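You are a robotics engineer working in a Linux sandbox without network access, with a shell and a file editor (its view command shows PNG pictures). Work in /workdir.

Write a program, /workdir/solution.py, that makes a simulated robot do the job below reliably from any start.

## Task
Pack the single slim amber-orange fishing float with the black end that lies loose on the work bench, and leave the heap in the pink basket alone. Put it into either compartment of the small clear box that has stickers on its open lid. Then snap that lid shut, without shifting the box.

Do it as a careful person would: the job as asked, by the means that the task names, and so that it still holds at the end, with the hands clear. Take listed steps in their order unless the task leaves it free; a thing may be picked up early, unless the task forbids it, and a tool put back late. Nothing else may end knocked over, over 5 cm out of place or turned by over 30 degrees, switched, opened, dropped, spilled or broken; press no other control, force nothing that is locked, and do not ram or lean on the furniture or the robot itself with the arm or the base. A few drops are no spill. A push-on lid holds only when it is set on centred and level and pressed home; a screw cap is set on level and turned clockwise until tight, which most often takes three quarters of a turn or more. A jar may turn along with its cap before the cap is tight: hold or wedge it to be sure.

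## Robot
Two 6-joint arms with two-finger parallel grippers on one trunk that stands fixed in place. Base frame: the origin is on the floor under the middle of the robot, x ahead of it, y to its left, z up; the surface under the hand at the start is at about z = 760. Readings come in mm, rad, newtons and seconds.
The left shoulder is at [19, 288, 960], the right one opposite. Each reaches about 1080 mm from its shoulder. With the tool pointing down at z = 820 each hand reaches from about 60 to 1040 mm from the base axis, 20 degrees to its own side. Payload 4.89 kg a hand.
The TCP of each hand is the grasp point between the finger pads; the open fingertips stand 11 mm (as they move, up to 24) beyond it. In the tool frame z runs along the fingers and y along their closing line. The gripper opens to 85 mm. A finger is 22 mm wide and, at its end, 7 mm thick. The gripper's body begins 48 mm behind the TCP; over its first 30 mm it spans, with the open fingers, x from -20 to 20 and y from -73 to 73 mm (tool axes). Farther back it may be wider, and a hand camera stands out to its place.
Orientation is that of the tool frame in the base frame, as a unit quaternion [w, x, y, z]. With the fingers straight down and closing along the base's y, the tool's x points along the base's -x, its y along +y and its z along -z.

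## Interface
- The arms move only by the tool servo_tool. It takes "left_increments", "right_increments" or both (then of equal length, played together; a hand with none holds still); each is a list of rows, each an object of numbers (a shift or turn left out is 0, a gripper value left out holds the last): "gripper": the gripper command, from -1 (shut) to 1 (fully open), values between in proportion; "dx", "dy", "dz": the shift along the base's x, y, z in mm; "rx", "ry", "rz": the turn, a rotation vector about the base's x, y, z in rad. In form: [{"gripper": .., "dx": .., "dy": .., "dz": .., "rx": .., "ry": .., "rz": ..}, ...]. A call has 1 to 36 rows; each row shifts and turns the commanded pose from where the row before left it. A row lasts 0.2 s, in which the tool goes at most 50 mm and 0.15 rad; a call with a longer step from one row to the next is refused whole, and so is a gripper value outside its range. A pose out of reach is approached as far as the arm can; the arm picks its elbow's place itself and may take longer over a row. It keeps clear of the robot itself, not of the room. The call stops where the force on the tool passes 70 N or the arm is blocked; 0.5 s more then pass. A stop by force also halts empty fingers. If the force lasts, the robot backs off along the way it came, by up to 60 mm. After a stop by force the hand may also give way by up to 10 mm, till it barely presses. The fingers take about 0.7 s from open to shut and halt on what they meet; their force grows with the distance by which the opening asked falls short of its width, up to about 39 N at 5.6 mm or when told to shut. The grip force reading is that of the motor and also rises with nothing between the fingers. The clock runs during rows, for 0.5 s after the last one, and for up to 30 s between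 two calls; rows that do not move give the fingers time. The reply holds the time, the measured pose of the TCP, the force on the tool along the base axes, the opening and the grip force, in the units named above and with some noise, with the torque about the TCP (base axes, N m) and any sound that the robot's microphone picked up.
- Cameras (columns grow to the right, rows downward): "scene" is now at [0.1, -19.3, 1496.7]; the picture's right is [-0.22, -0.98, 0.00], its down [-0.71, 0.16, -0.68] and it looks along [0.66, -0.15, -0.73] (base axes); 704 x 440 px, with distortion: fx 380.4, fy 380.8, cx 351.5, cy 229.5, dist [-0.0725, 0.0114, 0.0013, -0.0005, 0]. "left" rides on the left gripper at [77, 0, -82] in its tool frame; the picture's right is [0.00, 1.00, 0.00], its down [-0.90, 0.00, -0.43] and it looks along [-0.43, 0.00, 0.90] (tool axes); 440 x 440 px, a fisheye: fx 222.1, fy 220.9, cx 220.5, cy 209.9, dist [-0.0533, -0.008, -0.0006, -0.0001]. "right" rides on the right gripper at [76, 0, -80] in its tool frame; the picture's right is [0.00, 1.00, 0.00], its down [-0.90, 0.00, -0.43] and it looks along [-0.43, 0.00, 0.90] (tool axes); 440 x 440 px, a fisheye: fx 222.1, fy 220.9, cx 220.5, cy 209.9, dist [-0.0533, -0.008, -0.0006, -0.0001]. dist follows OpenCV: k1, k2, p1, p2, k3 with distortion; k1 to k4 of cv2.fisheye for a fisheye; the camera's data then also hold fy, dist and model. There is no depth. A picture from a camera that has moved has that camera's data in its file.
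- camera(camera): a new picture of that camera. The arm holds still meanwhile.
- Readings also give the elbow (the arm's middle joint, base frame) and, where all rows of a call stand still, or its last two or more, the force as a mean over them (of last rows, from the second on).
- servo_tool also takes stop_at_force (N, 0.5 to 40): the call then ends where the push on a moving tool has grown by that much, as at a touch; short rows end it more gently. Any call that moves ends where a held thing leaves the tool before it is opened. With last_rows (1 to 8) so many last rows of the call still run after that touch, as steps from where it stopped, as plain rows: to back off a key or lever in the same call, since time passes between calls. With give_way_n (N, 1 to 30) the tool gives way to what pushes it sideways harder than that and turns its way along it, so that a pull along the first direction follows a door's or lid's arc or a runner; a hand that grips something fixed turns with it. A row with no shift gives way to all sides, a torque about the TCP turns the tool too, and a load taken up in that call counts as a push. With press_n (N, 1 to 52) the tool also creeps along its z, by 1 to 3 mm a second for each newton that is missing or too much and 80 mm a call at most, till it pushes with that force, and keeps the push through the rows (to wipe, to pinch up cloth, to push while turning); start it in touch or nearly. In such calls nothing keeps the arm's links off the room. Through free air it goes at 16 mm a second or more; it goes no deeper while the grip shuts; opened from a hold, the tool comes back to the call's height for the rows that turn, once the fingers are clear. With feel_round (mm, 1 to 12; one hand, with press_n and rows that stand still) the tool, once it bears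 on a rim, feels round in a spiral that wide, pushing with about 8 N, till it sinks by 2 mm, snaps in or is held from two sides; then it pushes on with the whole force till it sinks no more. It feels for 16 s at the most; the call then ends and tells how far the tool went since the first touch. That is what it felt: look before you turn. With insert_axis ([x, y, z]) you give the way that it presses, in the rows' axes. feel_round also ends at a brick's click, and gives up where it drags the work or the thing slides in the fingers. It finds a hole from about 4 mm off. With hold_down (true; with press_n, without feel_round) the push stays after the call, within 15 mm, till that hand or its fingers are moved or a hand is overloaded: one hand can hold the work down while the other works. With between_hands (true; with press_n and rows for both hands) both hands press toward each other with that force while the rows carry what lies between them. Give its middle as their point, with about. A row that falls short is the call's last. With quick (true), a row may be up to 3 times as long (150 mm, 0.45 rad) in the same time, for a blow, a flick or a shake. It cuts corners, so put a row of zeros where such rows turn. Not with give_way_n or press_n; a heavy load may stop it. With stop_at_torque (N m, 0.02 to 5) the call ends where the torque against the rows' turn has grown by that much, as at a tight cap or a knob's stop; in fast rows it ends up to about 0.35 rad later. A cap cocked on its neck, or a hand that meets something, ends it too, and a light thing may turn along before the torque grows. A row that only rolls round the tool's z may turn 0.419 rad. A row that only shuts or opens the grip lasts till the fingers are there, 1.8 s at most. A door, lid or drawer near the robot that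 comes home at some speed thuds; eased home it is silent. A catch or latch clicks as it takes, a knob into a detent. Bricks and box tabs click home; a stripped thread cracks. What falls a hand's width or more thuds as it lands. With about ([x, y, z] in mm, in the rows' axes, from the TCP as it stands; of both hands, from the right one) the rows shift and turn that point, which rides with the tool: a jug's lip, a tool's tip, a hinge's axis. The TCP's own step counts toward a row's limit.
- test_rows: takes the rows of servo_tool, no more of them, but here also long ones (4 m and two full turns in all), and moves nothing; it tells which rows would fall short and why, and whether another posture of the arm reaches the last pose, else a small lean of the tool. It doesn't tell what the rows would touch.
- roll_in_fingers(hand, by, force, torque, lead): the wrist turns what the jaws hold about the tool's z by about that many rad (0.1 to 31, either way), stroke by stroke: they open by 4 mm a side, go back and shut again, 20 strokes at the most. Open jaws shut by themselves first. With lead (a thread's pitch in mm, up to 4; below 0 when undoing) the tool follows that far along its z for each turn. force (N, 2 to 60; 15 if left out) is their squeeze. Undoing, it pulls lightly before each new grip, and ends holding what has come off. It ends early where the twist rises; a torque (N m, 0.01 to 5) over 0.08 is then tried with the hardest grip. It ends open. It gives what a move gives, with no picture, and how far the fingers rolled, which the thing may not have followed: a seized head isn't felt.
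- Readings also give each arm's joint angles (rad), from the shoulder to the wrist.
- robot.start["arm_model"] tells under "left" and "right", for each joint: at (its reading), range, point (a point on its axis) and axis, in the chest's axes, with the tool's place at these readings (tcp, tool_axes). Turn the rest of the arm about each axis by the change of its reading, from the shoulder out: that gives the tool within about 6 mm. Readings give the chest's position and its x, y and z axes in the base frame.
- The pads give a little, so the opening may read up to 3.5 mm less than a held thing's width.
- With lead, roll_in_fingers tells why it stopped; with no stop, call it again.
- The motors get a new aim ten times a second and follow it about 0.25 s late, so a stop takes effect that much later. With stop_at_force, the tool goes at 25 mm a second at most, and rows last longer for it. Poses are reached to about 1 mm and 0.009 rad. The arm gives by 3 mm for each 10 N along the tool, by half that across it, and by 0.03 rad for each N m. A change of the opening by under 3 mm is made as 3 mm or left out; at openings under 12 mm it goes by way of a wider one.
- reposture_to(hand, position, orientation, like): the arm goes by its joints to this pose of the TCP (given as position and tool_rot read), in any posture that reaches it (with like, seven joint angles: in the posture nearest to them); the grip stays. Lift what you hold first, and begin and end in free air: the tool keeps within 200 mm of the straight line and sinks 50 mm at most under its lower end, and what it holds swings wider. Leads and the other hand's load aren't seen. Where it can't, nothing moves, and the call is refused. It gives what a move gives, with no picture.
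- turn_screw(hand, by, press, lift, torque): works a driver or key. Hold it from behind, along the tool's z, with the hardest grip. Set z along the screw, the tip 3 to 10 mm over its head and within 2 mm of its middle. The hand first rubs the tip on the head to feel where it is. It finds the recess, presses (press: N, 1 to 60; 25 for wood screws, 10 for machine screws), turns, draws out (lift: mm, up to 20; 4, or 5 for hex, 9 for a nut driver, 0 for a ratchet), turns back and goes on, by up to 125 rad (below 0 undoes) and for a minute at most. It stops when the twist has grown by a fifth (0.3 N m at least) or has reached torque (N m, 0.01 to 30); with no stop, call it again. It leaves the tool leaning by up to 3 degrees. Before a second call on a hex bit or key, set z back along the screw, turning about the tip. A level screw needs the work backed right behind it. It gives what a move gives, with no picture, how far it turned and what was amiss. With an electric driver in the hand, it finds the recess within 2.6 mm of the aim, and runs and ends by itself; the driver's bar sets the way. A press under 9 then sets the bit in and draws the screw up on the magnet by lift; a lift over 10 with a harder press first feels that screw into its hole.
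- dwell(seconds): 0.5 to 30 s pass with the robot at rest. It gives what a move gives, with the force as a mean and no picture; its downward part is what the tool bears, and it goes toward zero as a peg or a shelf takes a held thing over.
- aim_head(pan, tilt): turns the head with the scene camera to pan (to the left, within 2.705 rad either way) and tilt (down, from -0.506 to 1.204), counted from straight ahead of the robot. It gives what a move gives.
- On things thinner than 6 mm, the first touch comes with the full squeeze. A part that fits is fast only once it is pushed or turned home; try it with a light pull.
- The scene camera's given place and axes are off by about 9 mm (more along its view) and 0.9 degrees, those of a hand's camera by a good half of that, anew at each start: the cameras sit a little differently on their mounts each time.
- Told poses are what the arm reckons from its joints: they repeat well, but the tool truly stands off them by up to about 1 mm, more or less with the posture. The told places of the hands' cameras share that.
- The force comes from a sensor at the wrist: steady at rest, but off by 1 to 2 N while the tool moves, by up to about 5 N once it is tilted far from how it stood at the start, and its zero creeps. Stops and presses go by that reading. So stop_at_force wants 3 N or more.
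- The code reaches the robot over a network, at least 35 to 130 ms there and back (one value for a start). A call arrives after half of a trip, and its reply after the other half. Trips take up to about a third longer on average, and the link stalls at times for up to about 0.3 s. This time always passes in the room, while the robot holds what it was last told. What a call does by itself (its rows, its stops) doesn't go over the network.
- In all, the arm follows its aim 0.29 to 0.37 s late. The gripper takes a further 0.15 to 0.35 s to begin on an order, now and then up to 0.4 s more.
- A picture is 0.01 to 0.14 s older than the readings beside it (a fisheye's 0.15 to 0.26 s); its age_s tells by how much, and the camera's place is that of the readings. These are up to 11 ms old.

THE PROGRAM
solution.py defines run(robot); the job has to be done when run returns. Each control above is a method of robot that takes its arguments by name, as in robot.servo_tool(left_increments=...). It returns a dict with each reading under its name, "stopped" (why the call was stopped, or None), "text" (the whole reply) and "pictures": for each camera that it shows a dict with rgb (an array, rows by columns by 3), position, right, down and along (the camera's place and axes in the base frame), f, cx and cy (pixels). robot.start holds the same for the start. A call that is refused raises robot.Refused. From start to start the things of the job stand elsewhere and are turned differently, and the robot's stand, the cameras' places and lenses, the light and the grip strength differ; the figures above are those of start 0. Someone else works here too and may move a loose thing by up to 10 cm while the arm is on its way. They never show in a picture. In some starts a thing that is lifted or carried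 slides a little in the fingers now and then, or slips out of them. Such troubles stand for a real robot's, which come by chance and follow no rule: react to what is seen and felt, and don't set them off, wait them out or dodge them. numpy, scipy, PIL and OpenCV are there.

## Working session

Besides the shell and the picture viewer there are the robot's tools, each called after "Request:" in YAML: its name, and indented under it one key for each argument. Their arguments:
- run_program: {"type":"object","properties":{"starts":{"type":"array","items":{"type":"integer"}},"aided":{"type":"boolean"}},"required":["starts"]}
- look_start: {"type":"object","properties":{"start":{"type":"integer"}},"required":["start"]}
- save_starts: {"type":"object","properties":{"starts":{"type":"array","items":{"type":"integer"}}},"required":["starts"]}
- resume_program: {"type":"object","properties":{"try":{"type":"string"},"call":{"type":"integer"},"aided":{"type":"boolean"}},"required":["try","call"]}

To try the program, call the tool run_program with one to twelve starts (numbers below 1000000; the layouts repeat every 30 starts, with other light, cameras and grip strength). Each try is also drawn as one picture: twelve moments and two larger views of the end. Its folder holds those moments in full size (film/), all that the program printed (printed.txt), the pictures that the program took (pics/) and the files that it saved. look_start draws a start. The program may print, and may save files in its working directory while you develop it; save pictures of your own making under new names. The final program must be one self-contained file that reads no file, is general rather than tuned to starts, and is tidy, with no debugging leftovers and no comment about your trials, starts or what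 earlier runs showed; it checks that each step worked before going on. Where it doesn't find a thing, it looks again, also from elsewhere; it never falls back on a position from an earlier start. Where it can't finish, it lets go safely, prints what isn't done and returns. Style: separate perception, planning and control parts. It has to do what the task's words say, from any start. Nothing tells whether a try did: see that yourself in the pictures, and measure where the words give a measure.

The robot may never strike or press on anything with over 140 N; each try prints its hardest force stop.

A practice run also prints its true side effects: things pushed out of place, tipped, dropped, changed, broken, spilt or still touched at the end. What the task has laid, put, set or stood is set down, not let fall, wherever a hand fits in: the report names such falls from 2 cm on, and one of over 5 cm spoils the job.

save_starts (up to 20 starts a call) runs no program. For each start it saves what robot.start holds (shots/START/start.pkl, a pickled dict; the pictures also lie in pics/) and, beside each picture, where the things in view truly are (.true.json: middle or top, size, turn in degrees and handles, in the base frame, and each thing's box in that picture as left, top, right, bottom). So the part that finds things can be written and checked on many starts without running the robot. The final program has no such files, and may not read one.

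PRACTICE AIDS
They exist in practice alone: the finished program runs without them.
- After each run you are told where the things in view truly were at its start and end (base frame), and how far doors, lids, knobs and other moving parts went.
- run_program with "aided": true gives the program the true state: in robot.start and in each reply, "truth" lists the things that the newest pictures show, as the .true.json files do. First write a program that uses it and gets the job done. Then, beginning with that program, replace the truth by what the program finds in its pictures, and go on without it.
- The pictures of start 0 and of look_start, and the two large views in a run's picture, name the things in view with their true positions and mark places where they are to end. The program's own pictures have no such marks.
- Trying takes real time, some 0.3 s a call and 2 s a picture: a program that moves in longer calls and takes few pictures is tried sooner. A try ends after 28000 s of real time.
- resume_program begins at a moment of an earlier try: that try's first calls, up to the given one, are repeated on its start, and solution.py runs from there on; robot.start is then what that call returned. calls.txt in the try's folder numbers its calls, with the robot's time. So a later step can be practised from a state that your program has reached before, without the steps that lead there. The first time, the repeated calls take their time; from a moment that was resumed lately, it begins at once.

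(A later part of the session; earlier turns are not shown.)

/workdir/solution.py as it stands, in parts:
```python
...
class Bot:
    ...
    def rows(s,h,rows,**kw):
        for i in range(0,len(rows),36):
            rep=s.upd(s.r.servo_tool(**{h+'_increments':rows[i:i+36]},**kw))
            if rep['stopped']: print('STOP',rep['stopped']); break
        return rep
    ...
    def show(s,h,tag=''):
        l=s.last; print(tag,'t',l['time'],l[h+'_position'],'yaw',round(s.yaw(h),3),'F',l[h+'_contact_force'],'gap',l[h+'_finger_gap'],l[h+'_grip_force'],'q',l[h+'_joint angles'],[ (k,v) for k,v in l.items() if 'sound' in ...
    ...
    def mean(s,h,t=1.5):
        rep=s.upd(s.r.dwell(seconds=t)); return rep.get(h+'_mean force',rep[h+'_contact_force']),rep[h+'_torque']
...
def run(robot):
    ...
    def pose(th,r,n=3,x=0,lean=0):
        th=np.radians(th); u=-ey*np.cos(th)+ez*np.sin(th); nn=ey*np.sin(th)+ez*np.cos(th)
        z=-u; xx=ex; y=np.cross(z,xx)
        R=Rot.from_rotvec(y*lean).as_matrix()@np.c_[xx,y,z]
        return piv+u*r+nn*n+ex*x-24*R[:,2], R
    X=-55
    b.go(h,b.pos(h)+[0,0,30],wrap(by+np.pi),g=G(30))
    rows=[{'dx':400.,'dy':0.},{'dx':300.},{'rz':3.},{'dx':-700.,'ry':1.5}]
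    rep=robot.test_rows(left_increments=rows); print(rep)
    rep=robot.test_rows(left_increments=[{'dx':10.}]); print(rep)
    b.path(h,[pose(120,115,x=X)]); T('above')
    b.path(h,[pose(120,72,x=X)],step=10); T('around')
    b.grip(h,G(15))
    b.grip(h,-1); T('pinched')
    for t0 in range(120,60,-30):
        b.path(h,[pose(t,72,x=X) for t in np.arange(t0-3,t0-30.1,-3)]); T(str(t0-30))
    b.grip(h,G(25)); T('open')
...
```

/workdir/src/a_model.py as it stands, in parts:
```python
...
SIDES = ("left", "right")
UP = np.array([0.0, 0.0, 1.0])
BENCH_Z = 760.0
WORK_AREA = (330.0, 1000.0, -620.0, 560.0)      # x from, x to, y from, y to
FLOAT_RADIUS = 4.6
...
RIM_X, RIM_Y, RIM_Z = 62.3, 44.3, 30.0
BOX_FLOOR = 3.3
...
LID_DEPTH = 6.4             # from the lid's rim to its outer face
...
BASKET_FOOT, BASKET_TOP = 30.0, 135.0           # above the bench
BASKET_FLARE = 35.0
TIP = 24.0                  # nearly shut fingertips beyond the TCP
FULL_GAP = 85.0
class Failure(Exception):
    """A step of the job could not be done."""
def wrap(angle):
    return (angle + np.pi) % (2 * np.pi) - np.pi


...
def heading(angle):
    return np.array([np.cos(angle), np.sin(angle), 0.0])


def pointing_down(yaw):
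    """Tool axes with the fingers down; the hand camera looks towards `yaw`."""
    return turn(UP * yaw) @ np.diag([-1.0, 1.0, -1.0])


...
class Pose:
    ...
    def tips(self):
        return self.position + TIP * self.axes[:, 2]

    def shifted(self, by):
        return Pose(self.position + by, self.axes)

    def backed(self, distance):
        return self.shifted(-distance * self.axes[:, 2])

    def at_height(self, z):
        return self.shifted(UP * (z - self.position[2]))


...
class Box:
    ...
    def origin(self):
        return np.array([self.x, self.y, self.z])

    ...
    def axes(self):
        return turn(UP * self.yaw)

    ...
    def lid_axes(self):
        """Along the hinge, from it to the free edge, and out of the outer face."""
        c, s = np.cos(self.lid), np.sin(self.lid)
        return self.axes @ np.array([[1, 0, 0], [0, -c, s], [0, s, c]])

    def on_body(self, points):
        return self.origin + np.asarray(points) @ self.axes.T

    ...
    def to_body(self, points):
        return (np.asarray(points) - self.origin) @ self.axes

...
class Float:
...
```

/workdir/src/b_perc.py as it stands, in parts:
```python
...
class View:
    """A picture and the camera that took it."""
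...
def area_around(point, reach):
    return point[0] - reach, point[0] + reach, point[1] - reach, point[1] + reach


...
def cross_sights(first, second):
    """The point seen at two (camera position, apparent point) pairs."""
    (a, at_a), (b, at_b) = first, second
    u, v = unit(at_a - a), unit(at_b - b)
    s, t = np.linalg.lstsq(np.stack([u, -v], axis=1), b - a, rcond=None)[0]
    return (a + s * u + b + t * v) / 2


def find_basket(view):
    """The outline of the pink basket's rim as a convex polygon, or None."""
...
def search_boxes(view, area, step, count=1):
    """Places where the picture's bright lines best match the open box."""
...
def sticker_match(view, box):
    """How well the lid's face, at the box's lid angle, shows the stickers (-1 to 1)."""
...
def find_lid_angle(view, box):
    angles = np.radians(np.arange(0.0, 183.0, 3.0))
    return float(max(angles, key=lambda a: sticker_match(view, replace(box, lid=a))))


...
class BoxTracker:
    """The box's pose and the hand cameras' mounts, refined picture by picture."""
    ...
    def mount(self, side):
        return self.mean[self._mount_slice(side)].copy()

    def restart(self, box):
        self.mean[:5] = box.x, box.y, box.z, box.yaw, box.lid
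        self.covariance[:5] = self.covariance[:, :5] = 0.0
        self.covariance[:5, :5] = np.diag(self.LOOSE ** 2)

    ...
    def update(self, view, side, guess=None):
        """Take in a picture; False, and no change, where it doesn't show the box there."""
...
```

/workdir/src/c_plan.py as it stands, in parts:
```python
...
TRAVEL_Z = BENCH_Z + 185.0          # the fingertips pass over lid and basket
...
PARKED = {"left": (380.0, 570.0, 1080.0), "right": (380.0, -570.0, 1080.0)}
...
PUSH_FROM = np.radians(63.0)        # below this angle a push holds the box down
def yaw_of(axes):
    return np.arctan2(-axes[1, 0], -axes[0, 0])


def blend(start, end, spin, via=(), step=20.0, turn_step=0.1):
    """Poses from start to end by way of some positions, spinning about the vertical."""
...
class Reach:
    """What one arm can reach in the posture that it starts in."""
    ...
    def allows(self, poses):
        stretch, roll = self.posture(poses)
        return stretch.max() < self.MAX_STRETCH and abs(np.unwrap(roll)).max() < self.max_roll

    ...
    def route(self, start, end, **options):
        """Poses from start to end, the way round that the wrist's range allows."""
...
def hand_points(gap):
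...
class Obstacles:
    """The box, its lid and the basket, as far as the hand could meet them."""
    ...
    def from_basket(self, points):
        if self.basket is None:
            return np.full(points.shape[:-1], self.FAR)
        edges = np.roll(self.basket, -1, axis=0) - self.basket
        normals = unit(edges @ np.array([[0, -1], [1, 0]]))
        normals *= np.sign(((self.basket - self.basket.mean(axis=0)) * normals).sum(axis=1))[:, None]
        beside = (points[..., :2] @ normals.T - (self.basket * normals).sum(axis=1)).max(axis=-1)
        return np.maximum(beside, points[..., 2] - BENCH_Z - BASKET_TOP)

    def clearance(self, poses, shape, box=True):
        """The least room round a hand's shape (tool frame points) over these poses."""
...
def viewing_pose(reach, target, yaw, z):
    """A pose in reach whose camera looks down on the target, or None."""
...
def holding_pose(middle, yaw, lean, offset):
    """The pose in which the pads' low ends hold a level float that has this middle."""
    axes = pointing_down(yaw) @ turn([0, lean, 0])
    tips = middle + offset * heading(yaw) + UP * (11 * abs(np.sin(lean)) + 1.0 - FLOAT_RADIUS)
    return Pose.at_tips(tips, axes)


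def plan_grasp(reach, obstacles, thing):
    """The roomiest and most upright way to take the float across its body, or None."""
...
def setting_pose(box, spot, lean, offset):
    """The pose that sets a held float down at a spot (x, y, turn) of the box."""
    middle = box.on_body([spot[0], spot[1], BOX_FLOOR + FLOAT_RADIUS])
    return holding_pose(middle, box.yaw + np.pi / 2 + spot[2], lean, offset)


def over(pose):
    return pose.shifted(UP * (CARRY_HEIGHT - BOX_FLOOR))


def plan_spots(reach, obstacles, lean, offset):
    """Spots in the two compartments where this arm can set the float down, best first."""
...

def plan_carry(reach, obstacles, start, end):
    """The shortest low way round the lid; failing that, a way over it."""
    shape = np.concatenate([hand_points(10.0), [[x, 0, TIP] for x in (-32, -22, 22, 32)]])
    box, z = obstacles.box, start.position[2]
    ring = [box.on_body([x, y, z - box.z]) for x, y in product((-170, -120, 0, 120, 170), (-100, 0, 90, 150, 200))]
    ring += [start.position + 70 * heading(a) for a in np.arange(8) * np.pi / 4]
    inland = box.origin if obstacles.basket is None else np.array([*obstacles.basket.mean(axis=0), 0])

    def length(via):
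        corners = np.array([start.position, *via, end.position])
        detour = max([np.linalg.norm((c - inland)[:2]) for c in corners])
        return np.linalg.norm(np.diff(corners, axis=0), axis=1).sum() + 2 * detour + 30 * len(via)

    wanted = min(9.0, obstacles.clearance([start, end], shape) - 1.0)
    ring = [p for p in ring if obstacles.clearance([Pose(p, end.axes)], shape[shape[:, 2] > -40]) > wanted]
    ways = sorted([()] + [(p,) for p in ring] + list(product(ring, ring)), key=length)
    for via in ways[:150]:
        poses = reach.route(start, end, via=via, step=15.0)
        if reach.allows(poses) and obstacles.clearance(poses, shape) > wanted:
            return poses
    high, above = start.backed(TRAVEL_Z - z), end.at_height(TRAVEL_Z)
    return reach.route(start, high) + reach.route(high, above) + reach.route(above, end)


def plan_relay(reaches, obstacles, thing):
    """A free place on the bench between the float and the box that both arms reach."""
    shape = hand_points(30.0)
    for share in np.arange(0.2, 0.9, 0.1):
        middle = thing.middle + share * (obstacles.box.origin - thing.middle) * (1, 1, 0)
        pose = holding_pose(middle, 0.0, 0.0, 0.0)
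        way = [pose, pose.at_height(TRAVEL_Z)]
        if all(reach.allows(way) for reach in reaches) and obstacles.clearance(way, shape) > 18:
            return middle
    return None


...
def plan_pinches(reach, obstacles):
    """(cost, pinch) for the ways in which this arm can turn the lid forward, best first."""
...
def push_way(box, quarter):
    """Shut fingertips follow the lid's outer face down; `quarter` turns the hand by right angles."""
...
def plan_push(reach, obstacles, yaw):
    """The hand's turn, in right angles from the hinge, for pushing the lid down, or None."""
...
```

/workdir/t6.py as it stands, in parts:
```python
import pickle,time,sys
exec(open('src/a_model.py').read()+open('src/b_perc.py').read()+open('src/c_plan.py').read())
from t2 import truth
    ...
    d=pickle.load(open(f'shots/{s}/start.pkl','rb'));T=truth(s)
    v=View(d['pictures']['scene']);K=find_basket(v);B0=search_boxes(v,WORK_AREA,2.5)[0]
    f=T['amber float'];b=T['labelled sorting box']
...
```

```bash
cd /workdir; python3 - <<'E'
s=open('src/c_plan.py').read()
s=s.replace('''        return np.maximum(beside, points[..., 2] - BENCH_Z - BASKET_TOP)
''','''        above = points[..., 2] - BENCH_Z - BASKET_TOP
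        taper = np.interp(-above, (20.0, BASKET_TOP - BASKET_FOOT), (0.0, 0.6 * BASKET_FLARE))
        return np.maximum(beside + taper, above)
''')
a=s.index('def plan_carry'); b=s.index('def plan_relay')
s=s[:a]+'''def plan_carry(reach, obstacles, start, end):
    """A short, low way round the lid; failing that, a way over it."""
    shape = np.concatenate([hand_points(10.0), [[x, 0, TIP] for x in (-32, -22, 22, 32)]])
    box, z = obstacles.box, start.position[2]
    wanted = min(9.0, obstacles.clearance([start, end], shape) - 1.0)

    def backing_out(direction):
        return blend(start, start.shifted(60 * heading(direction)), 0.0, step=15.0)

    lead = [start]
    if obstacles.clearance(lead, shape) < 30:
        leads = [way for way in map(backing_out, np.arange(12) * np.pi / 6) if reach.allows(way)]
        lead = max(leads + [lead], key=lambda way: obstacles.clearance(way, shape)
                   + 0.2 * obstacles.clearance(way[-1:], shape))
    first = lead[-1]

    # Of two ways round, the one towards the basket is the surer to stay over the bench.
    inland = box.origin[:2] if obstacles.basket is None else obstacles.basket.mean(axis=0)

    def length(via):
        corners = np.array([first.position, *via, end.position])
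        outermost = np.linalg.norm(corners[:, :2] - inland, axis=1).max()
        return np.linalg.norm(np.diff(corners, axis=0), axis=1).sum() + 2 * outermost + 30 * len(via)

    ring = [box.on_body([x, y, z - box.z]) for x, y in product((-180, -125, 0, 125, 180), (-110, 0, 90, 160))]
    ring = [p for p in ring if obstacles.clearance([Pose(p, end.axes)], shape[shape[:, 2] > -40]) > wanted]
    for via in sorted([()] + [(p,) for p in ring] + list(product(ring, ring)), key=length)[:120]:
        poses = reach.route(first, end, via=via, step=15.0)
        if reach.allows(poses) and obstacles.clearance(poses, shape) > wanted:
            return lead + poses
    high, above = first.backed(TRAVEL_Z - z), end.at_height(TRAVEL_Z)
    return lead + reach.route(first, high) + reach.route(high, above) + reach.route(above, end)


'''+s[b:]
open('src/c_plan.py','w').write(s)
E
cat > src/d_ctrl.py <<'E'
# =============================================================================
# Control
# =============================================================================

class Retry(Exception):
    """Something is not as expected; the step is worth doing again."""


class Link:
    """The robot, its newest readings and the sounds that it has heard."""

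    def __init__(self, robot):
        self.robot = robot
        self.readings = dict(robot.start)
        self.sounds = []

    def call(self, control, **arguments):
        try:
            reply = getattr(self.robot, control)(**arguments)
        except self.robot.Refused as refusal:
            raise Failure(f"the robot refused {control}: {refusal}") from refusal
        self.readings.update(reply)
        if reply.get("heard"):
            self.sounds.append(str(reply["heard"]))
        return reply

    def picture(self, camera):
        return self.call("camera", camera=camera)["pictures"][camera]


class Hand:
    MAX_ROWS = 36
    MAX_TURN = 0.14

    def __init__(self, link, side):
        self.link, self.side = link, side
        self.reach = Reach(link.robot.start, side)

    @property
    def pose(self):
        w, x, y, z = self.link.readings[f"{self.side}_tool_rot"]
        position = np.array(self.link.readings[f"{self.side}_position"], float)
        return Pose(position, Rotation.from_quat([x, y, z, w]).as_matrix())

    @property
    def gap(self):
        return self.link.readings[f"{self.side}_finger_gap"]

    def _rows(self, poses, step):
        rows, last = [], self.pose
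        for pose in poses:
            shift = pose.position - last.position
            spin = Rotation.from_matrix(pose.axes @ last.axes.T).as_rotvec()
            count = int(max(np.linalg.norm(shift) / step, np.linalg.norm(spin) / self.MAX_TURN)) + 1
            values = np.concatenate([shift, spin]) / count
            rows += [dict(zip(("dx", "dy", "dz", "rx", "ry", "rz"), map(float, values)))] * count
            last = pose
        return rows

    def _servo(self, rows, **options):
        """Play rows; gives the reason of a stop, or None."""
        for first in range(0, len(rows), self.MAX_ROWS):
            part = {f"{self.side}_increments": rows[first:first + self.MAX_ROWS]}
            stopped = self.link.call("servo_tool", **part, **options)["stopped"]
            if stopped:
                return stopped
        return None

    def feel(self, poses, force, step=4.0):
        """Move gently along poses; True where a touch or a loss ended the move."""
        return self._servo(self._rows(poses, step), stop_at_force=force) is not None

    def move(self, poses, step=46.0):
        """Move along poses through free air and come to rest."""
        stopped = self._servo(self._rows(poses, step) + [{"dz": 0.0}] * 2)
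        if stopped or np.linalg.norm(self.pose.position - poses[-1].position) > 6.0:
            raise Retry(f"the {self.side} hand did not get to its place ({stopped or 'fell short'})")

    def lift(self, height):
        self._servo(self._rows([self.pose.shifted(height * UP)], 15.0))

    def way_to(self, goal):
        """Poses up to a safe height, across, and down to the goal."""
        start = self.pose
        high, above = (p.at_height(max(p.position[2], TRAVEL_Z)) for p in (start, goal))
        across = self.reach.route(high, above, step=45.0, turn_step=0.135)
        return [high] * (high.position[2] > start.position[2] + 1) + across + [goal]

    def travel(self, goal):
        self.move(self.way_to(goal))

    def can_follow(self, poses):
        """The robot's own word on whether it can take these poses without meeting itself."""
        picked = [poses[i] for i in np.unique(np.linspace(0, len(poses) - 1, 16).astype(int))]
        rows, last = [], self.pose
        for pose in picked:
            spin = Rotation.from_matrix(pose.axes @ last.axes.T).as_rotvec()
            values = np.concatenate([pose.position - last.position, spin])
            rows.append(dict(zip(("dx", "dy", "dz", "rx", "ry", "rz"), map(float, values))))
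            last = pose
        return "fall short" not in self.link.call("test_rows", **{f"{self.side}_increments": rows})["text"]

    def grip(self, gap):
        self._servo([{"gripper": float(np.clip(2 * gap / FULL_GAP - 1, -1, 1))}])

    def press(self, force):
        self._servo([{"dz": 0.0}] * 12, press_n=force)

    def park(self):
        self.travel(Pose(np.array(PARKED[self.side]), pointing_down(0.0)))


class Job:
    ATTEMPTS = 6

    def __init__(self, robot):
        self.link = Link(robot)
        self.hands = {side: Hand(self.link, side) for side in SIDES}
        self.hand = None            # the working hand; the other one is parked
        self.tracker = BoxTracker()
        self.calibrated = set()
        self.basket = None
        self.head_error = np.zeros(3)
        self.float_guess = None
        self.held = None            # the Grasp while the float is in the hand
        self.open_steps = ["the float is not in the box", "the lid is not snapped shut"]

    @property
    def box(self):
        return self.tracker.box

    @property
    def obstacles(self):
        return Obstacles(self.box, None if self.basket is None else self.basket + self.head_error[:2])

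    def run(self):
        self.find_box()
        self.persist(self.pack_float)
        self.open_steps.pop(0)
        self.persist(self.close_lid)
        self.open_steps.pop(0)

    def persist(self, step):
        """Repeat a step until it reports itself done."""
        for _ in range(self.ATTEMPTS):
            try:
                if step():
                    return
            except Retry as reason:
                print(f"Trying again: {reason}.")
        raise Failure("too many attempts")

    def use(self, side):
        if self.hand is not None and self.hand.side != side:
            self.hand.park()
        self.hand = self.hands[side]

    def nearest_side(self, point):
        return min(SIDES, key=lambda side: np.linalg.norm((self.hands[side].reach.base - point)[:2]))

    # ---- looking ------------------------------------------------------------

    def hand_view(self):
        view = View(self.link.picture(self.hand.side), self.hand.pose, self.hand.gap)
        view.mount = self.tracker.mount(self.hand.side)
        return view

    def head_views(self):
        for hand in self.hands.values():
            hand.park()
        for pan, tilt in ((0.0, 0.85), (0.35, 0.95), (-0.35, 0.95)):
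            self.link.call("aim_head", pan=pan, tilt=tilt)
            yield View(self.link.picture("scene"))

    def view_of(self, target, yaw, z=TRAVEL_Z):
        """A picture by the working hand from above the target, or None if out of reach."""
        pose = viewing_pose(self.hand.reach, target, yaw, z)
        if pose is None:
            return None
        self.hand.travel(pose)
        if self.held is None and self.hand.gap < FULL_GAP - 10:
            self.hand.grip(FULL_GAP)
        return self.hand_view()

    def sweep_views(self):
        """Pictures by the hands from above the whole work area."""
        for side, y in (("left", 230.0), ("left", 0.0), ("right", -230.0)):
            self.use(side)
            for x, yaw in ((520.0, 0.0), (720.0, 0.0), (620.0, 1.6 * (1 if side == "right" else -1))):
                view = self.view_of(np.array([x, y, BENCH_Z]), yaw, TRAVEL_Z + 80)
                if view is not None:
                    yield view

    def find_box(self):
        """Find the box with the stickers, and on the way the basket and the float."""
        for view in self.head_views():
            if self.basket is None:
                self.basket = find_basket(view)
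            floats = self.loose(find_floats(view, WORK_AREA, 2.0))
            self.float_guess = floats[0].middle if floats else self.float_guess
            for rough in search_boxes(view, WORK_AREA, 2.5, count=2):
                self.tracker.restart(rough)
                self.use(self.carrying_side(floats[0]) if floats else self.nearest_side(rough.origin))
                if self.inspect_box(known=False):
                    error = self.box.origin - rough.origin
                    self.head_error = error * (np.linalg.norm(error) < 50)
                    return
        for view in self.sweep_views():
            self.tracker.restart(search_boxes(view, area_around(view.position, 220), 2.0)[0])
            if self.recognise_box(view) and self.inspect_box():
                return
        raise Failure("the box with the stickers was not found")

    def recognise_box(self, view):
        """Search a picture afresh for the box; its stickers tell it from other boxes."""
        rough = search_boxes(view, area_around(self.box.origin, 130), 1.5)[0]
        options = [replace(rough, yaw=rough.yaw + flip) for flip in (0, np.pi)]
        options = [replace(box, lid=find_lid_angle(view, box)) for box in options]
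        found = max(options, key=lambda box: sticker_match(view, box))
        if sticker_match(view, found) < 0.4:
            return False
        self.tracker.restart(found)
        return self.tracker.update(view, self.hand.side) and sticker_match(view, self.box) > 0.5

    def inspect_box(self, known=True):
        """Measure the box from several sides, which also calibrates the hand's camera."""
        wanted = 1 if self.hand.side in self.calibrated else 3
        stations = [(0.0, 0.0), (np.pi / 2, 60.0), (np.pi, 0.0)]
        stations.sort(key=lambda s: s[0] * (1 if wrap(yaw_of(self.hand.pose.axes) - self.box.yaw - np.pi / 2) < 0 else -1))
        good = 0
        for angle, rise in stations + [(-np.pi / 2, 60.0)]:
            view = self.view_of(self.box.on_body([0, 15, 0]), self.box.yaw + angle, TRAVEL_Z + rise)
            if view is None:
                continue
            if known and self.tracker.update(view, self.hand.side) and sticker_match(view, self.box) > 0.4:
                good += 1
            elif self.recognise_box(view):
                known, good = True, 1
            if good >= wanted:
                self.calibrated.add(self.hand.side)
                return True
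        return good > 0

    def confirm_box(self):
        if not self.inspect_box():
            self.find_box()

    def loose(self, floats):
        """Those of the floats that are not of the basket's heap."""
        return [f for f in floats if self.obstacles.from_basket(f.middle + BASKET_TOP * 0.9 * UP) > -10]

    def look_for_float(self, guess):
        """Look down on a place from several sides for the float."""
        if viewing_pose(self.hand.reach, guess, 0.0, TRAVEL_Z) is None:
            self.use(self.nearest_side(guess))
        yaw = yaw_of(self.hand.pose.axes)
        for spin in (0.0, 1.6, -1.6):
            view = self.view_of(guess, yaw + spin)
            floats = self.loose(find_floats(view, area_around(guess, 150), 0.7)) if view else []
            if floats and np.linalg.norm(floats[0].middle - guess) < 45:
                return floats[0], view
            if floats:
                guess = floats[0].middle
        return None

    def float_guesses(self):
        if self.float_guess is not None:
            yield self.float_guess
        for view in self.head_views():
            yield from (f.middle + self.head_error for f in self.loose(find_floats(view, WORK_AREA, 2.0))[:2])
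        yield self.box.on_body([0, 60, FLOAT_RADIUS])
        for view in self.sweep_views():
            yield from (f.middle for f in self.loose(find_floats(view, area_around(view.position, 260), 1.0))[:1])

    def locate_float(self):
        for guess in self.float_guesses():
            sighting = self.look_for_float(guess)
            if sighting:
                thing, view = sighting
                if np.all(abs(self.box.to_body(thing.middle)[:2]) < (RIM_X + 15, RIM_Y + 15)):
                    thing = self.with_height(thing, view)
                self.float_guess = thing.middle * (1, 1, 0) + UP * (BENCH_Z + FLOAT_RADIUS)
                return thing
        raise Failure("the float was not found")

    def with_height(self, thing, view):
        """In or on the box the float's height is not known; a second picture gives it."""
        front = self.box.on_body([0, -40, 0])
        for aside in sorted((-60, 60), key=lambda d: -np.linalg.norm((front + d * self.box.axes[:, 0] - view.position)[:2])):
            other = self.view_of(front + aside * self.box.axes[:, 0], self.box.yaw + np.pi / 2)
            floats = find_floats(other, area_around(thing.middle, 70), 0.7) if other else []
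            if floats:
                sights = [(v.position + v.mount[:3] @ v.axes, f.middle) for v, f in ((view, thing), (other, floats[0]))]
                return Float(cross_sights(*sights), thing.yaw)
        return Float(thing.middle + BOX_FLOOR * UP, thing.yaw)

    # ---- the float ----------------------------------------------------------

    def is_packed(self, thing):
        x, y, z = self.box.to_body(thing.middle)
        return abs(x) < RIM_X and abs(y) < RIM_Y and z < BOX_FLOOR + FLOAT_RADIUS + 7

    def carrying_side(self, thing):
        """The hand that can best take the float and, if possible, also put it in the box."""
        def cost(side):
            reach = self.hands[side].reach
            grasp = plan_grasp(reach, self.obstacles, thing)
            if grasp is None:
                return 1000 + np.linalg.norm(reach.base - thing.middle)
            delivers = bool(plan_spots(reach, self.obstacles, 0.0, 0.0))
            busy = self.hand is not None and self.hand.side == side
            return grasp.cost + 100 * (not delivers) - 3 * busy + 2 * (side != self.nearest_side(self.box.origin))
        return min(SIDES, key=cost)

    def pack_float(self):
        """One round of fetching the float; True once it is seen lying in a compartment."""
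        if self.held is None:
            thing = self.locate_float()
            if self.is_packed(thing):
                return True
            self.use(self.carrying_side(thing))
            if self.hand.side not in self.calibrated:
                self.confirm_box()
            self.pick(thing)
        else:
            self.confirm_box()
        self.deliver()
        return self.is_packed(self.locate_float())

    def pick(self, thing):
        hand = self.hand
        grasp = plan_grasp(hand.reach, self.obstacles, thing)
        if grasp is None:
            raise Retry("there is no room to take the float")
        hand.travel(grasp.pose.backed((TRAVEL_Z - grasp.pose.position[2]) / np.cos(grasp.lean)))
        hand.grip(grasp.gap)
        hand.move([grasp.pose.backed(45)], step=25.0)
        try:
            pose = self.aim_at_float(grasp, thing)
            hand.move([pose.backed(45), pose.backed(14)], step=15.0)
            self.touch_down(pose)
            hand.grip(0.0)
            if not 6.5 < hand.gap < 12.5:
                hand.grip(grasp.gap)
                raise Retry("the fingers did not close on the float")
        except Retry:
            hand.move([hand.pose.backed(100)], step=25.0)
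            raise
        self.held = replace(grasp, pose=hand.pose)
        self.carry(self.held.lift)

    def aim_at_float(self, grasp, thing):
        """The grasp's pose, corrected by a last close picture."""
        floats = find_floats(self.hand_view(), area_around(thing.middle, 130), 0.6, thing.middle[2])
        if not floats:
            raise Retry("the float is no longer under the hand")
        shift, spin = floats[0].middle - thing.middle, wrap(2 * (floats[0].yaw - thing.yaw)) / 2
        if np.linalg.norm(shift) > 7 or abs(spin) > 0.2:
            self.float_guess = floats[0].middle
            raise Retry("the float has moved")
        return holding_pose(floats[0].middle, yaw_of(grasp.pose.axes) + spin, grasp.lean, grasp.offset)

    def touch_down(self, pose, early=5.0):
        """Lower the fingertips onto the surface under a pose, then ease off it."""
        way = [pose.shifted(5 * UP), pose.shifted(-5 * UP)]
        for _ in range(2):
            touched = self.hand.feel(way, force=4.0, step=2.0)
            if self.hand.pose.position[2] < pose.position[2] + early:
                if touched:
                    self.hand.lift(1.5)
                return
            way = way[1:]
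        raise Retry("the hand met something above the surface")

    def check_hold(self):
        """The held float's place along the tool's x, by the fingers' gap and by sight."""
        view = self.hand_view()
        if self.hand.gap > 5.0:
            offset = find_held_float(view, self.hand.pose)
            return view, self.held.offset if offset is None else offset
        self.held = None
        self.float_guess = self.hand.pose.tips * (1, 1, 0) + UP * (BENCH_Z + FLOAT_RADIUS)
        raise Retry("the float slipped out of the fingers")

    def carry(self, poses):
        try:
            self.hand.move(poses, step=25.0)
        except Retry:
            self.link.call("dwell", seconds=1.0)
            self.check_hold()
            raise

    def deliver(self):
        """Take the held float into a compartment, or to where the other hand can fetch it."""
        hand, lean = self.hand, self.held.lean
        _, offset = self.check_hold()
        spots = plan_spots(hand.reach, self.obstacles, lean, offset)
        if not spots:
            lean, spots = 0.0, plan_spots(hand.reach, self.obstacles, 0.0, offset)
        if not spots:
            self.relay()
            return
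        goal = over(setting_pose(self.box, spots[0], lean, offset))
        low = hand.pose.position[2] < TRAVEL_Z - 60
        self.carry(plan_carry(hand.reach, self.obstacles, hand.pose, goal) if low else hand.way_to(goal))
        view, offset = self.check_hold()
        if not self.tracker.update(view, hand.side):
            raise Retry("the box is not where it was")
        pose = setting_pose(self.box, spots[0], lean, offset)
        self.carry([over(pose)])
        self.tracker.touched()
        self.set_down(pose)

    def relay(self):
        reaches = [hand.reach for hand in self.hands.values()]
        middle = plan_relay(reaches, self.obstacles, Float(self.float_guess, 0.0))
        if middle is None:
            raise Failure("no hand reaches both the float and the box")
        pose = holding_pose(middle, yaw_of(self.hand.pose.axes), self.held.lean, self.held.offset)
        self.carry(plan_carry(self.hand.reach, self.obstacles, self.hand.pose, over(pose)))
        self.set_down(pose)

    def set_down(self, pose):
        self.touch_down(pose, early=14.0)
        self.hand.grip(15.0)
        self.held = None
        self.float_guess = pose.tips * (1, 1, 0) + UP * (BENCH_Z + FLOAT_RADIUS)
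        self.hand.move([self.hand.pose.shifted(50 * UP)], step=10.0)

    # ---- the lid ------------------------------------------------------------

    def close_lid(self):
        """One round of closing the lid; True once it has snapped shut."""
        if self.box.lid > PUSH_FROM:
            self.use(self.pinching_side())
        self.confirm_box()
        if self.box.lid > PUSH_FROM:
            self.turn_lid()
        return self.snap_lid()

    def pinching_side(self):
        def cost(side):
            options = plan_pinches(self.hands[side].reach, self.obstacles)
            return (options[0][0] if options else 1000) + 1.0 * (side != self.hand.side)
        return min(SIDES, key=cost)

    def choose_pinch(self):
        for _, pinch in plan_pinches(self.hand.reach, self.obstacles)[:8]:
            way = pinch.way(self.box)
            if self.hand.can_follow(self.hand.way_to(way[0])[::4] + way):
                return pinch
        raise Failure("the hand cannot turn the lid")

    def turn_lid(self):
        hand, pinch = self.hand, self.choose_pinch()
        hand.travel(pinch.pose(self.box, self.box.lid).backed(75))
        hand.grip(24.0)
        try:
            for distance in (40.0, 0.0):
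                goal = pinch.pose(self.box, self.box.lid).backed(distance)
                hand.move([goal.backed(30), goal], step=12.0)
                if not self.tracker.update(self.hand_view(), hand.side):
                    raise Retry("the lid is not where it was")
            hand.move([pinch.pose(self.box, self.box.lid)])
            hand.grip(13.0)
            hand.grip(0.0)
            swing = pinch.swing(self.box)
            self.tracker.touched()
            if not 3.0 < hand.gap < 10.0:
                raise Retry("the fingers did not close on the lid")
            stopped = hand.feel(swing[1:], force=20.0)
            reached = self.box.lid_axes[:, 2] @ hand.pose.axes[:, 1]
            turned = np.arccos(min(1.0, abs(reached)))
            self.tracker.touched(lid=self.box.lid - turned)
            if stopped:
                raise Retry("the lid's turn was stopped")
        finally:
            hand.grip(24.0)
            hand.move([hand.pose.backed(45)], step=12.0)
        if not self.tracker.update(self.hand_view(), hand.side) or self.box.lid > PUSH_FROM:
            raise Retry("the lid did not follow the hand")

    def snap_lid(self):
        quarter = plan_push(self.hand.reach, self.obstacles, yaw_of(self.hand.pose.axes))
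        if quarter is None:
            self.use(next(side for side in SIDES if side != self.hand.side))
            raise Retry("this hand cannot push the lid")
        hand = self.hand
        hand.travel(push_way(self.box, quarter)[0].at_height(TRAVEL_Z))
        hand.grip(0.0)
        hand.move(push_way(self.box, quarter)[:1], step=25.0)
        if not self.tracker.update(self.hand_view(), hand.side):
            raise Retry("the lid is not where it was")
        way = push_way(self.box, quarter)
        hand.move(way[:2], step=12.0)
        self.link.sounds.clear()
        hand.feel(way[2:], force=4.0)
        self.tracker.touched(lid=0.0)
        try:
            if hand.pose.tips[2] > self.box.z + RIM_Z + LID_DEPTH + 8:
                raise Retry("the lid stopped short of its catch")
            for force in (12.0, 20.0, 30.0, 41.0, 52.0):
                hand.press(force)
                if self.clicked():
                    break
        finally:
            hand.lift(35.0)
        return self.lid_is_shut(way[-1])

    def clicked(self):
        return any("click" in sound for sound in self.link.sounds)

    def lid_is_shut(self, pressed):
        """Whether the lid stays down at its front edge, by touch and by sight."""
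        self.hand.feel([pressed.shifted(18 * UP), pressed], force=3.5, step=2.0)
        height = self.hand.pose.tips[2] - (self.box.z + RIM_Z + LID_DEPTH)
        self.hand.lift(25.0)
        view = self.view_of(self.box.origin, yaw_of(self.hand.pose.axes))
        seen = view is not None and sticker_match(view, self.box) > 0.4
        self.report = (height, self.clicked(), seen)
        return seen and height < (3.5 if self.clicked() else 2.0)

    # ---- the end ------------------------------------------------------------

    def clear_hands(self):
        """Set down what is still held, and lift the working hand clear."""
        hand = self.hand
        if hand is None:
            return
        if self.held is not None:
            hand.feel([hand.pose.at_height(BENCH_Z + TIP - 2)], force=4.0)
            hand.grip(15.0)
        hand.lift(max(0.0, TRAVEL_Z + 40 - hand.pose.position[2]))


def run(robot):
    job = Job(robot)
    try:
        job.run()
        print("Done: the float is in the box and the lid is snapped shut.")
    except (Failure, Retry) as reason:
        print(f"Not done: {' and '.join(job.open_steps)} ({reason}).")
    finally:
        job.clear_hands()
E
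cat > dev/wrap.py <<'E'


# ---- development wrapper ----
import pickle as _pk
_LOG=[]
_SH=[]
_T={}
_call=Link.call
def _c(self,control,**a):
    r=_call(self,control,**a)
    for t in r.get('truth') or []: _T[t['name']]=t
    if control=='camera':
        p=dict(r['pictures'][a['camera']]);p['cam']=a['camera'];p['truth']=[t for t in r.get('truth') or [] if t['name'] in('amber float','labelled sorting box','labelled sorting box lid')]
        p['state']={k:v for k,v in self.readings.items() if k not in('pictures','truth','text','arm_model')}
        _SH.append(p)
    if r.get('heard'): _p('heard',r['heard'])
    if r.get('stopped') and 'as much as was asked' not in r['stopped']: _p('STOP',r['stopped'])
    if control=='test_rows' and 'short' in r['text']: _p(r['text'])
    _T['t']=self.readings['time']
    return r
Link.call=_c
def _p(*a): _LOG.append(f"{_T.get('t',0):6.1f} #{len(_SH)-1} "+' '.join(str(x) for x in a))
def _tb():
    b=_T.get('labelled sorting box');l=_T.get('labelled sorting box lid')
    return (b['centre'],b['yaw'],b['tilt'],l and l['now']) if b else None
_up=BoxTracker.update
def _u(self,view,side,*a,**k):
    ok=_up(self,view,side,*a,**k);b=self.box
    _SH[-1]['est']=(ok,self.mean.copy())
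    _p('box',ok,[float(x) for x in self.report],np.round([b.x,b.y,b.z,np.degrees(wrap(b.yaw)),np.degrees(b.lid)],1).tolist(),'st',round(sticker_match(view,b),2),'true',_tb())
    return ok
BoxTracker.update=_u
_ff=find_floats
def find_floats(view,*a,**k):
    r=_ff(view,*a,**k);f=_T.get('amber float')
    _p('floats',[(np.round(x.middle[:2],1).tolist(),round(np.degrees(x.yaw))) for x in r],'true',f and (f['centre'],f['yaw']))
    return r
_fh=find_held_float
def find_held_float(*a):
    r=_fh(*a);_p('held',r);return r
def _trace(cls,name,show=lambda s,r:''):
    f=getattr(cls,name)
    def g(self,*a,**k):
        try: r=f(self,*a,**k)
        except Exception as e:
            _p(name,'raised',repr(e)); raise
        _p(name,show(self,r)); return r
    setattr(cls,name,g)
_trace(Job,'use',lambda s,r:s.hand.side)
_trace(Job,'pick',lambda s,r:(s.held.lean,s.held.gap,round(s.held.cost,1),s.hand.gap))
_trace(Job,'touch_down',lambda s,r:s.hand.pose.tips.round(1))
_trace(Job,'with_height',lambda s,r:r.middle.round(1))
_trace(Job,'choose_pinch',lambda s,r:r)
_trace(Job,'turn_lid');_trace(Job,'deliver')
_trace(Job,'lid_is_shut',lambda s,r:(r,s.report))
_trace(Hand,'press',lambda s,r:(s.pose.tips.round(1),s.link.readings[s.side+'_contact_force']))
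_run=run
def run(robot):
    for t in robot.start.get('truth') or []: _T[t['name']]=t
    try: _run(robot)
    finally:
        open('log.txt','w').write('\n'.join(_LOG)+'\n'); _pk.dump(_SH,open('shots.pkl','wb'))
E
cat > build.sh <<'E'
cat src/a_model.py src/b_perc.py src/c_plan.py src/d_ctrl.py > solution.py
[ "$1" = dev ] && cat dev/wrap.py >> solution.py
python3 -c "import ast;ast.parse(open('solution.py').read())"
E
sh build.sh dev; python3 t6.py | sed 's/np.float64//g' | egrep '^(8|9|10|17) '
```

```text
8 l g 0 30.0 0.0 spot [(32.15, -2.0, 0.0)] carry 38 827 pinch 0 push 2 0.2
8 r g -0.33 30.0 6.9 spot [(-30.15, -2.0, 0.0)] carry 38 945 pinch 16 (0.0, -1, 1, 0, 50) push 2 2.3
9 l g -0.5 30.0 6.4 spot [(-30.15, -2.0, 0.0)] carry 35 945 pinch 20 (0.0, -1, 1, 0, 50) push 2 2.9
9 r g -0.5 30.0 6.4 spot [(-30.15, -2.0, 0.0)] carry 35 945 pinch 23 ((0.6), -1, 1, 0, 50) push 2 2.7
10 l g 0 30.0 0.0 spot [(-30.15, -2.0, 0.0)] carry 25 827 pinch 20 ((2.2), 1, 1, 0, 50) push 1 0.3
10 r g -0.5 30.0 6.4 spot [(-30.15, -2.0, 0.0)] carry 28 945 pinch 17 (0.8, -1, 1, -0.25, 50) push 1 2.7
17 l g 0.5 30.0 6.5 spot [(32.15, -9.0, 0.0)] carry 30 945 pinch 16 (0.0, 1, 1, 0, 50) push 0 2.5
17 r g -0.33 30.0 8.0 spot [(-30.15, -2.0, 0.0)] carry 28 945 pinch 4 (1.5, -1, 1, 0.5, 50) push 0 2.4
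```

Request:
run_program:
  starts: [0]
  aided: true

```text
start 0: the program crashed; ended at 0 s after 0 calls; force stops 0; side effects: none; picture: runs/006_start0/film.png
truly, at the start (base frame, mm): amber float middle [510.0, 32.0, 765.0], turned -125.0 degrees; labelled sorting box middle [686.0, -73.0, 775.0], turned -118.0 degrees; labelled sorting box lid middle [752.0, -107.0, 827.0], turned to 120.1 degrees (shut 0.0, open 182.0); white bottle cap middle [790.0, -400.0, 766.0], turned -90.0 degrees; lime barrel float middle [909.0, -108.0, 817.0], turned 79.0 degrees; small lime float middle [917.0, -128.0, 814.0], turned 98.0 degrees; mobile phone middle [736.0, -506.0, 764.0], turned -84.0 degrees; wooden float middle [936.0, -133.0, 818.0], turned 53.0 degrees; small lime float middle [928.0, -83.0, 829.0], turned 64.0 degrees; steel rod middle [888.0, -381.0, 762.0], turned -87.0 degrees; wooden float middle [918.0, -73.0, 822.0], turned 36.0 degrees; pliers handle middle [882.0, -407.0, 765.0], turned to 0.0 degrees (shut 0.0, open 28.0); small lime float middle [956.0, -125.0, 822.0], turned 55.0 degrees; flat-nosed pliers middle [882.0, -421.0, 764.0], turned -90.0 degrees; pink basket middle [939.0, -61.0, 842.0], turned -86.0 degrees; wooden float middle [928.0, -52.0, 823.0], turned -85.0 degrees
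truly, at the end (base frame, mm): amber float middle [510.0, 32.0, 765.0], turned -125.0 degrees; labelled sorting box middle [686.0, -73.0, 775.0], turned -118.0 degrees; labelled sorting box lid middle [752.0, -107.0, 827.0], turned to 120.1 degrees (shut 0.0, open 182.0); white bottle cap middle [790.0, -400.0, 766.0], turned -90.0 degrees; lime barrel float middle [909.0, -108.0, 817.0], turned 79.0 degrees; small lime float middle [917.0, -128.0, 814.0], turned 98.0 degrees; mobile phone middle [736.0, -506.0, 764.0], turned -84.0 degrees; wooden float middle [936.0, -133.0, 818.0], turned 53.0 degrees; small lime float middle [928.0, -83.0, 829.0], turned 64.0 degrees; steel rod middle [888.0, -381.0, 762.0], turned -87.0 degrees; wooden float middle [918.0, -73.0, 822.0], turned 36.0 degrees; pliers handle middle [882.0, -407.0, 765.0], turned to 0.0 degrees (shut 0.0, open 28.0); small lime float middle [956.0, -125.0, 822.0], turned 55.0 degrees; flat-nosed pliers middle [882.0, -421.0, 764.0], turned -90.0 degrees; pink basket middle [939.0, -61.0, 842.0], turned -86.0 degrees; wooden float middle [928.0, -52.0, 823.0], turned -85.0 degrees
truly, parts that move: labelled sorting box lid turns from 0 (shut) to 182 (open) degrees: 120.1 at the start, 120.1 to 120.1 on the way, 120.1 at the end; pliers handle turns from 0 (shut) to 28 (open) degrees: 0 at the start, 0 to 0 on the way, 0 at the end
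Traceback (most recent call last):
  File "solution.py", line 1460, in run
    try: _run(robot)
         ~~~~^^^^^^^
  File "solution.py", line 1395, in run
    job.run()
    ~~~~~~~^^
  File "solution.py", line 993, in run
    self.find_box()
    ~~~~~~~~~~~~~^^
  File "solution.py", line 1052, in find_box
    for view in self.head_views():
                ~~~~~~~~~~~~~~~^^
  File "solution.py", line 1026, in head_views
    hand.park()
    ~~~~~~~~~^^
  File "solution.py", line 966, in park
    self.travel(Pose(np.array(PARKED[self.side]), pointing_down(0.0)))
    ~~~~~~~~~~~^^^^^^^^^^^^^^^^^^^^^^^^^^^^^^^^^^^^^^^^^^^^^^^^^^^^^^^
  File "solution.py", line 946, in travel
    self.move(self.way_to(goal))
              ~~~~~~~~~~~^^^^^^
  File "solution.py", line 943, in way_to
    return [high] * (high.position[2] > start.position[2] + 1) + across + [goal]
           ~~~~~~~^~~~~~~~~~~~~~~~~~~~~~~~~~~~~~~~~~~~~~~~~~~~
TypeError: can't multiply sequence by non-int of type 'numpy.bool'
```

```bash
cd /workdir && ls && wc -l src/* dev/wrap.py solution.py && cat build.sh && cat src/a_model.py
```

```text
build.sh
dev
mont.py
pics
runs
shots
solution.py
src
start0
t1.py
t2.py
t3.py
t4.py
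t5.py
t6.py
tab.py
   162 src/a_model.py
   374 src/b_perc.py
   320 src/c_plan.py
   544 src/d_ctrl.py
    62 dev/wrap.py
  1462 solution.py
  2924 total
cat src/a_model.py src/b_perc.py src/c_plan.py src/d_ctrl.py > solution.py
[ "$1" = dev ] && cat dev/wrap.py >> solution.py
python3 -c "import ast;ast.parse(open('solution.py').read())"
"""Pack the loose amber float into the stickered box and snap its lid shut.

The head camera finds the float, the box and the basket roughly; the hand
cameras measure them closely.  The float is carried low and set down in a
compartment.  The lid's hinge is stiffer than the light box's hold on the
bench, so the lid is pinched at a corner and turned about its hinge until it
leans well forward, and only then pushed down and pressed home.

Lengths are in mm, angles in rad, forces in N, all in the base frame.
"""
from dataclasses import dataclass, replace
from itertools import product

import cv2
import numpy as np
from scipy.optimize import least_squares
from scipy.spatial.transform import Rotation

# =============================================================================
# Shapes of the things and of the hand
# =============================================================================

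SIDES = ("left", "right")
UP = np.array([0.0, 0.0, 1.0])

BENCH_Z = 760.0
WORK_AREA = (330.0, 1000.0, -620.0, 560.0)      # x from, x to, y from, y to

FLOAT_RADIUS = 4.6
FLOAT_LENGTH = 49.0
FLOAT_BODY_AREA = 205.0     # the amber part, seen from above
FLOAT_TIP_OFFSET = 21.0     # from the amber part's middle to the red tip's

# Box frame: x along the hinge, y towards it, z up from the bench.
RIM_X, RIM_Y, RIM_Z = 62.3, 44.3, 30.0
BOX_FLOOR = 3.3
DIVIDER_X = 2.0
HINGE_Y = 46.0
LID_RADIUS = 90.3           # from the hinge to the lid's free edge
LID_DEPTH = 6.4             # from the lid's rim to its outer face
LID_OPEN = np.radians(120.0)

BASKET_FOOT, BASKET_TOP = 30.0, 135.0           # above the bench
BASKET_FLARE = 35.0

TIP = 24.0                  # nearly shut fingertips beyond the TCP
FULL_GAP = 85.0


class Failure(Exception):
    """A step of the job could not be done."""


def wrap(angle):
    return (angle + np.pi) % (2 * np.pi) - np.pi


def unit(vector):
    return vector / np.maximum(np.linalg.norm(vector, axis=-1, keepdims=True), 1e-9)


def turn(vector):
    return Rotation.from_rotvec(vector).as_matrix()


def heading(angle):
    return np.array([np.cos(angle), np.sin(angle), 0.0])


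def pointing_down(yaw):
    """Tool axes with the fingers down; the hand camera looks towards `yaw`."""
    return turn(UP * yaw) @ np.diag([-1.0, 1.0, -1.0])


@dataclass(frozen=True)
class Pose:
    position: np.ndarray
    axes: np.ndarray

    @classmethod
    def at_tips(cls, tips, axes):
        return cls(tips - TIP * axes[:, 2], axes)

    @property
    def tips(self):
        return self.position + TIP * self.axes[:, 2]

    def shifted(self, by):
        return Pose(self.position + by, self.axes)

    def backed(self, distance):
        return self.shifted(-distance * self.axes[:, 2])

    def at_height(self, z):
        return self.shifted(UP * (z - self.position[2]))


@dataclass(frozen=True)
class Box:
    x: float
    y: float
    z: float
    yaw: float
    lid: float

    @property
    def origin(self):
        return np.array([self.x, self.y, self.z])

    @property
    def axes(self):
        return turn(UP * self.yaw)

    @property
    def hinge(self):
        return self.on_body([0.0, HINGE_Y, RIM_Z])

    @property
    def lid_axes(self):
        """Along the hinge, from it to the free edge, and out of the outer face."""
        c, s = np.cos(self.lid), np.sin(self.lid)
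        return self.axes @ np.array([[1, 0, 0], [0, -c, s], [0, s, c]])

    def on_body(self, points):
        return self.origin + np.asarray(points) @ self.axes.T

    def on_lid(self, points):
        return self.hinge + np.asarray(points) @ self.lid_axes.T

    def to_body(self, points):
        return (np.asarray(points) - self.origin) @ self.axes

    def to_lid(self, points):
        return (np.asarray(points) - self.hinge) @ self.lid_axes


@dataclass(frozen=True)
class Float:
    middle: np.ndarray      # of its amber body
    yaw: float


def hand_parts(gap):
    """The hand as convex parts, each given by its corners in the tool frame."""
    half = gap / 2
    tip = TIP - 13.0 * (gap / FULL_GAP) ** 2.5

    def prism(outline, x_from, x_to):
        return np.array([(x, y, z) for x in (x_from, x_to) for y, z in outline])

    finger = [(half, tip), (half + 7.5, tip), (half + 17, tip - 38), (half, tip - 38)]
    link = [(half, tip - 38), (half + 17, tip - 38), (half + 32, tip - 48),
            (68, -65), (68, -92), (10, -92)]
    parts = []
    for sign in (1, -1):
        parts.append(prism([(sign * y, z) for y, z in finger], -11, 11))
        parts.append(prism([(sign * y, z) for y, z in link], -20, 20))
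    parts.append(prism([(-42, -62), (42, -62), (42, -240), (-42, -240)], -42, 42))
    parts.append(prism([(-25, -68), (25, -68), (25, -115), (-25, -115)], 42, 100))
    return parts
```

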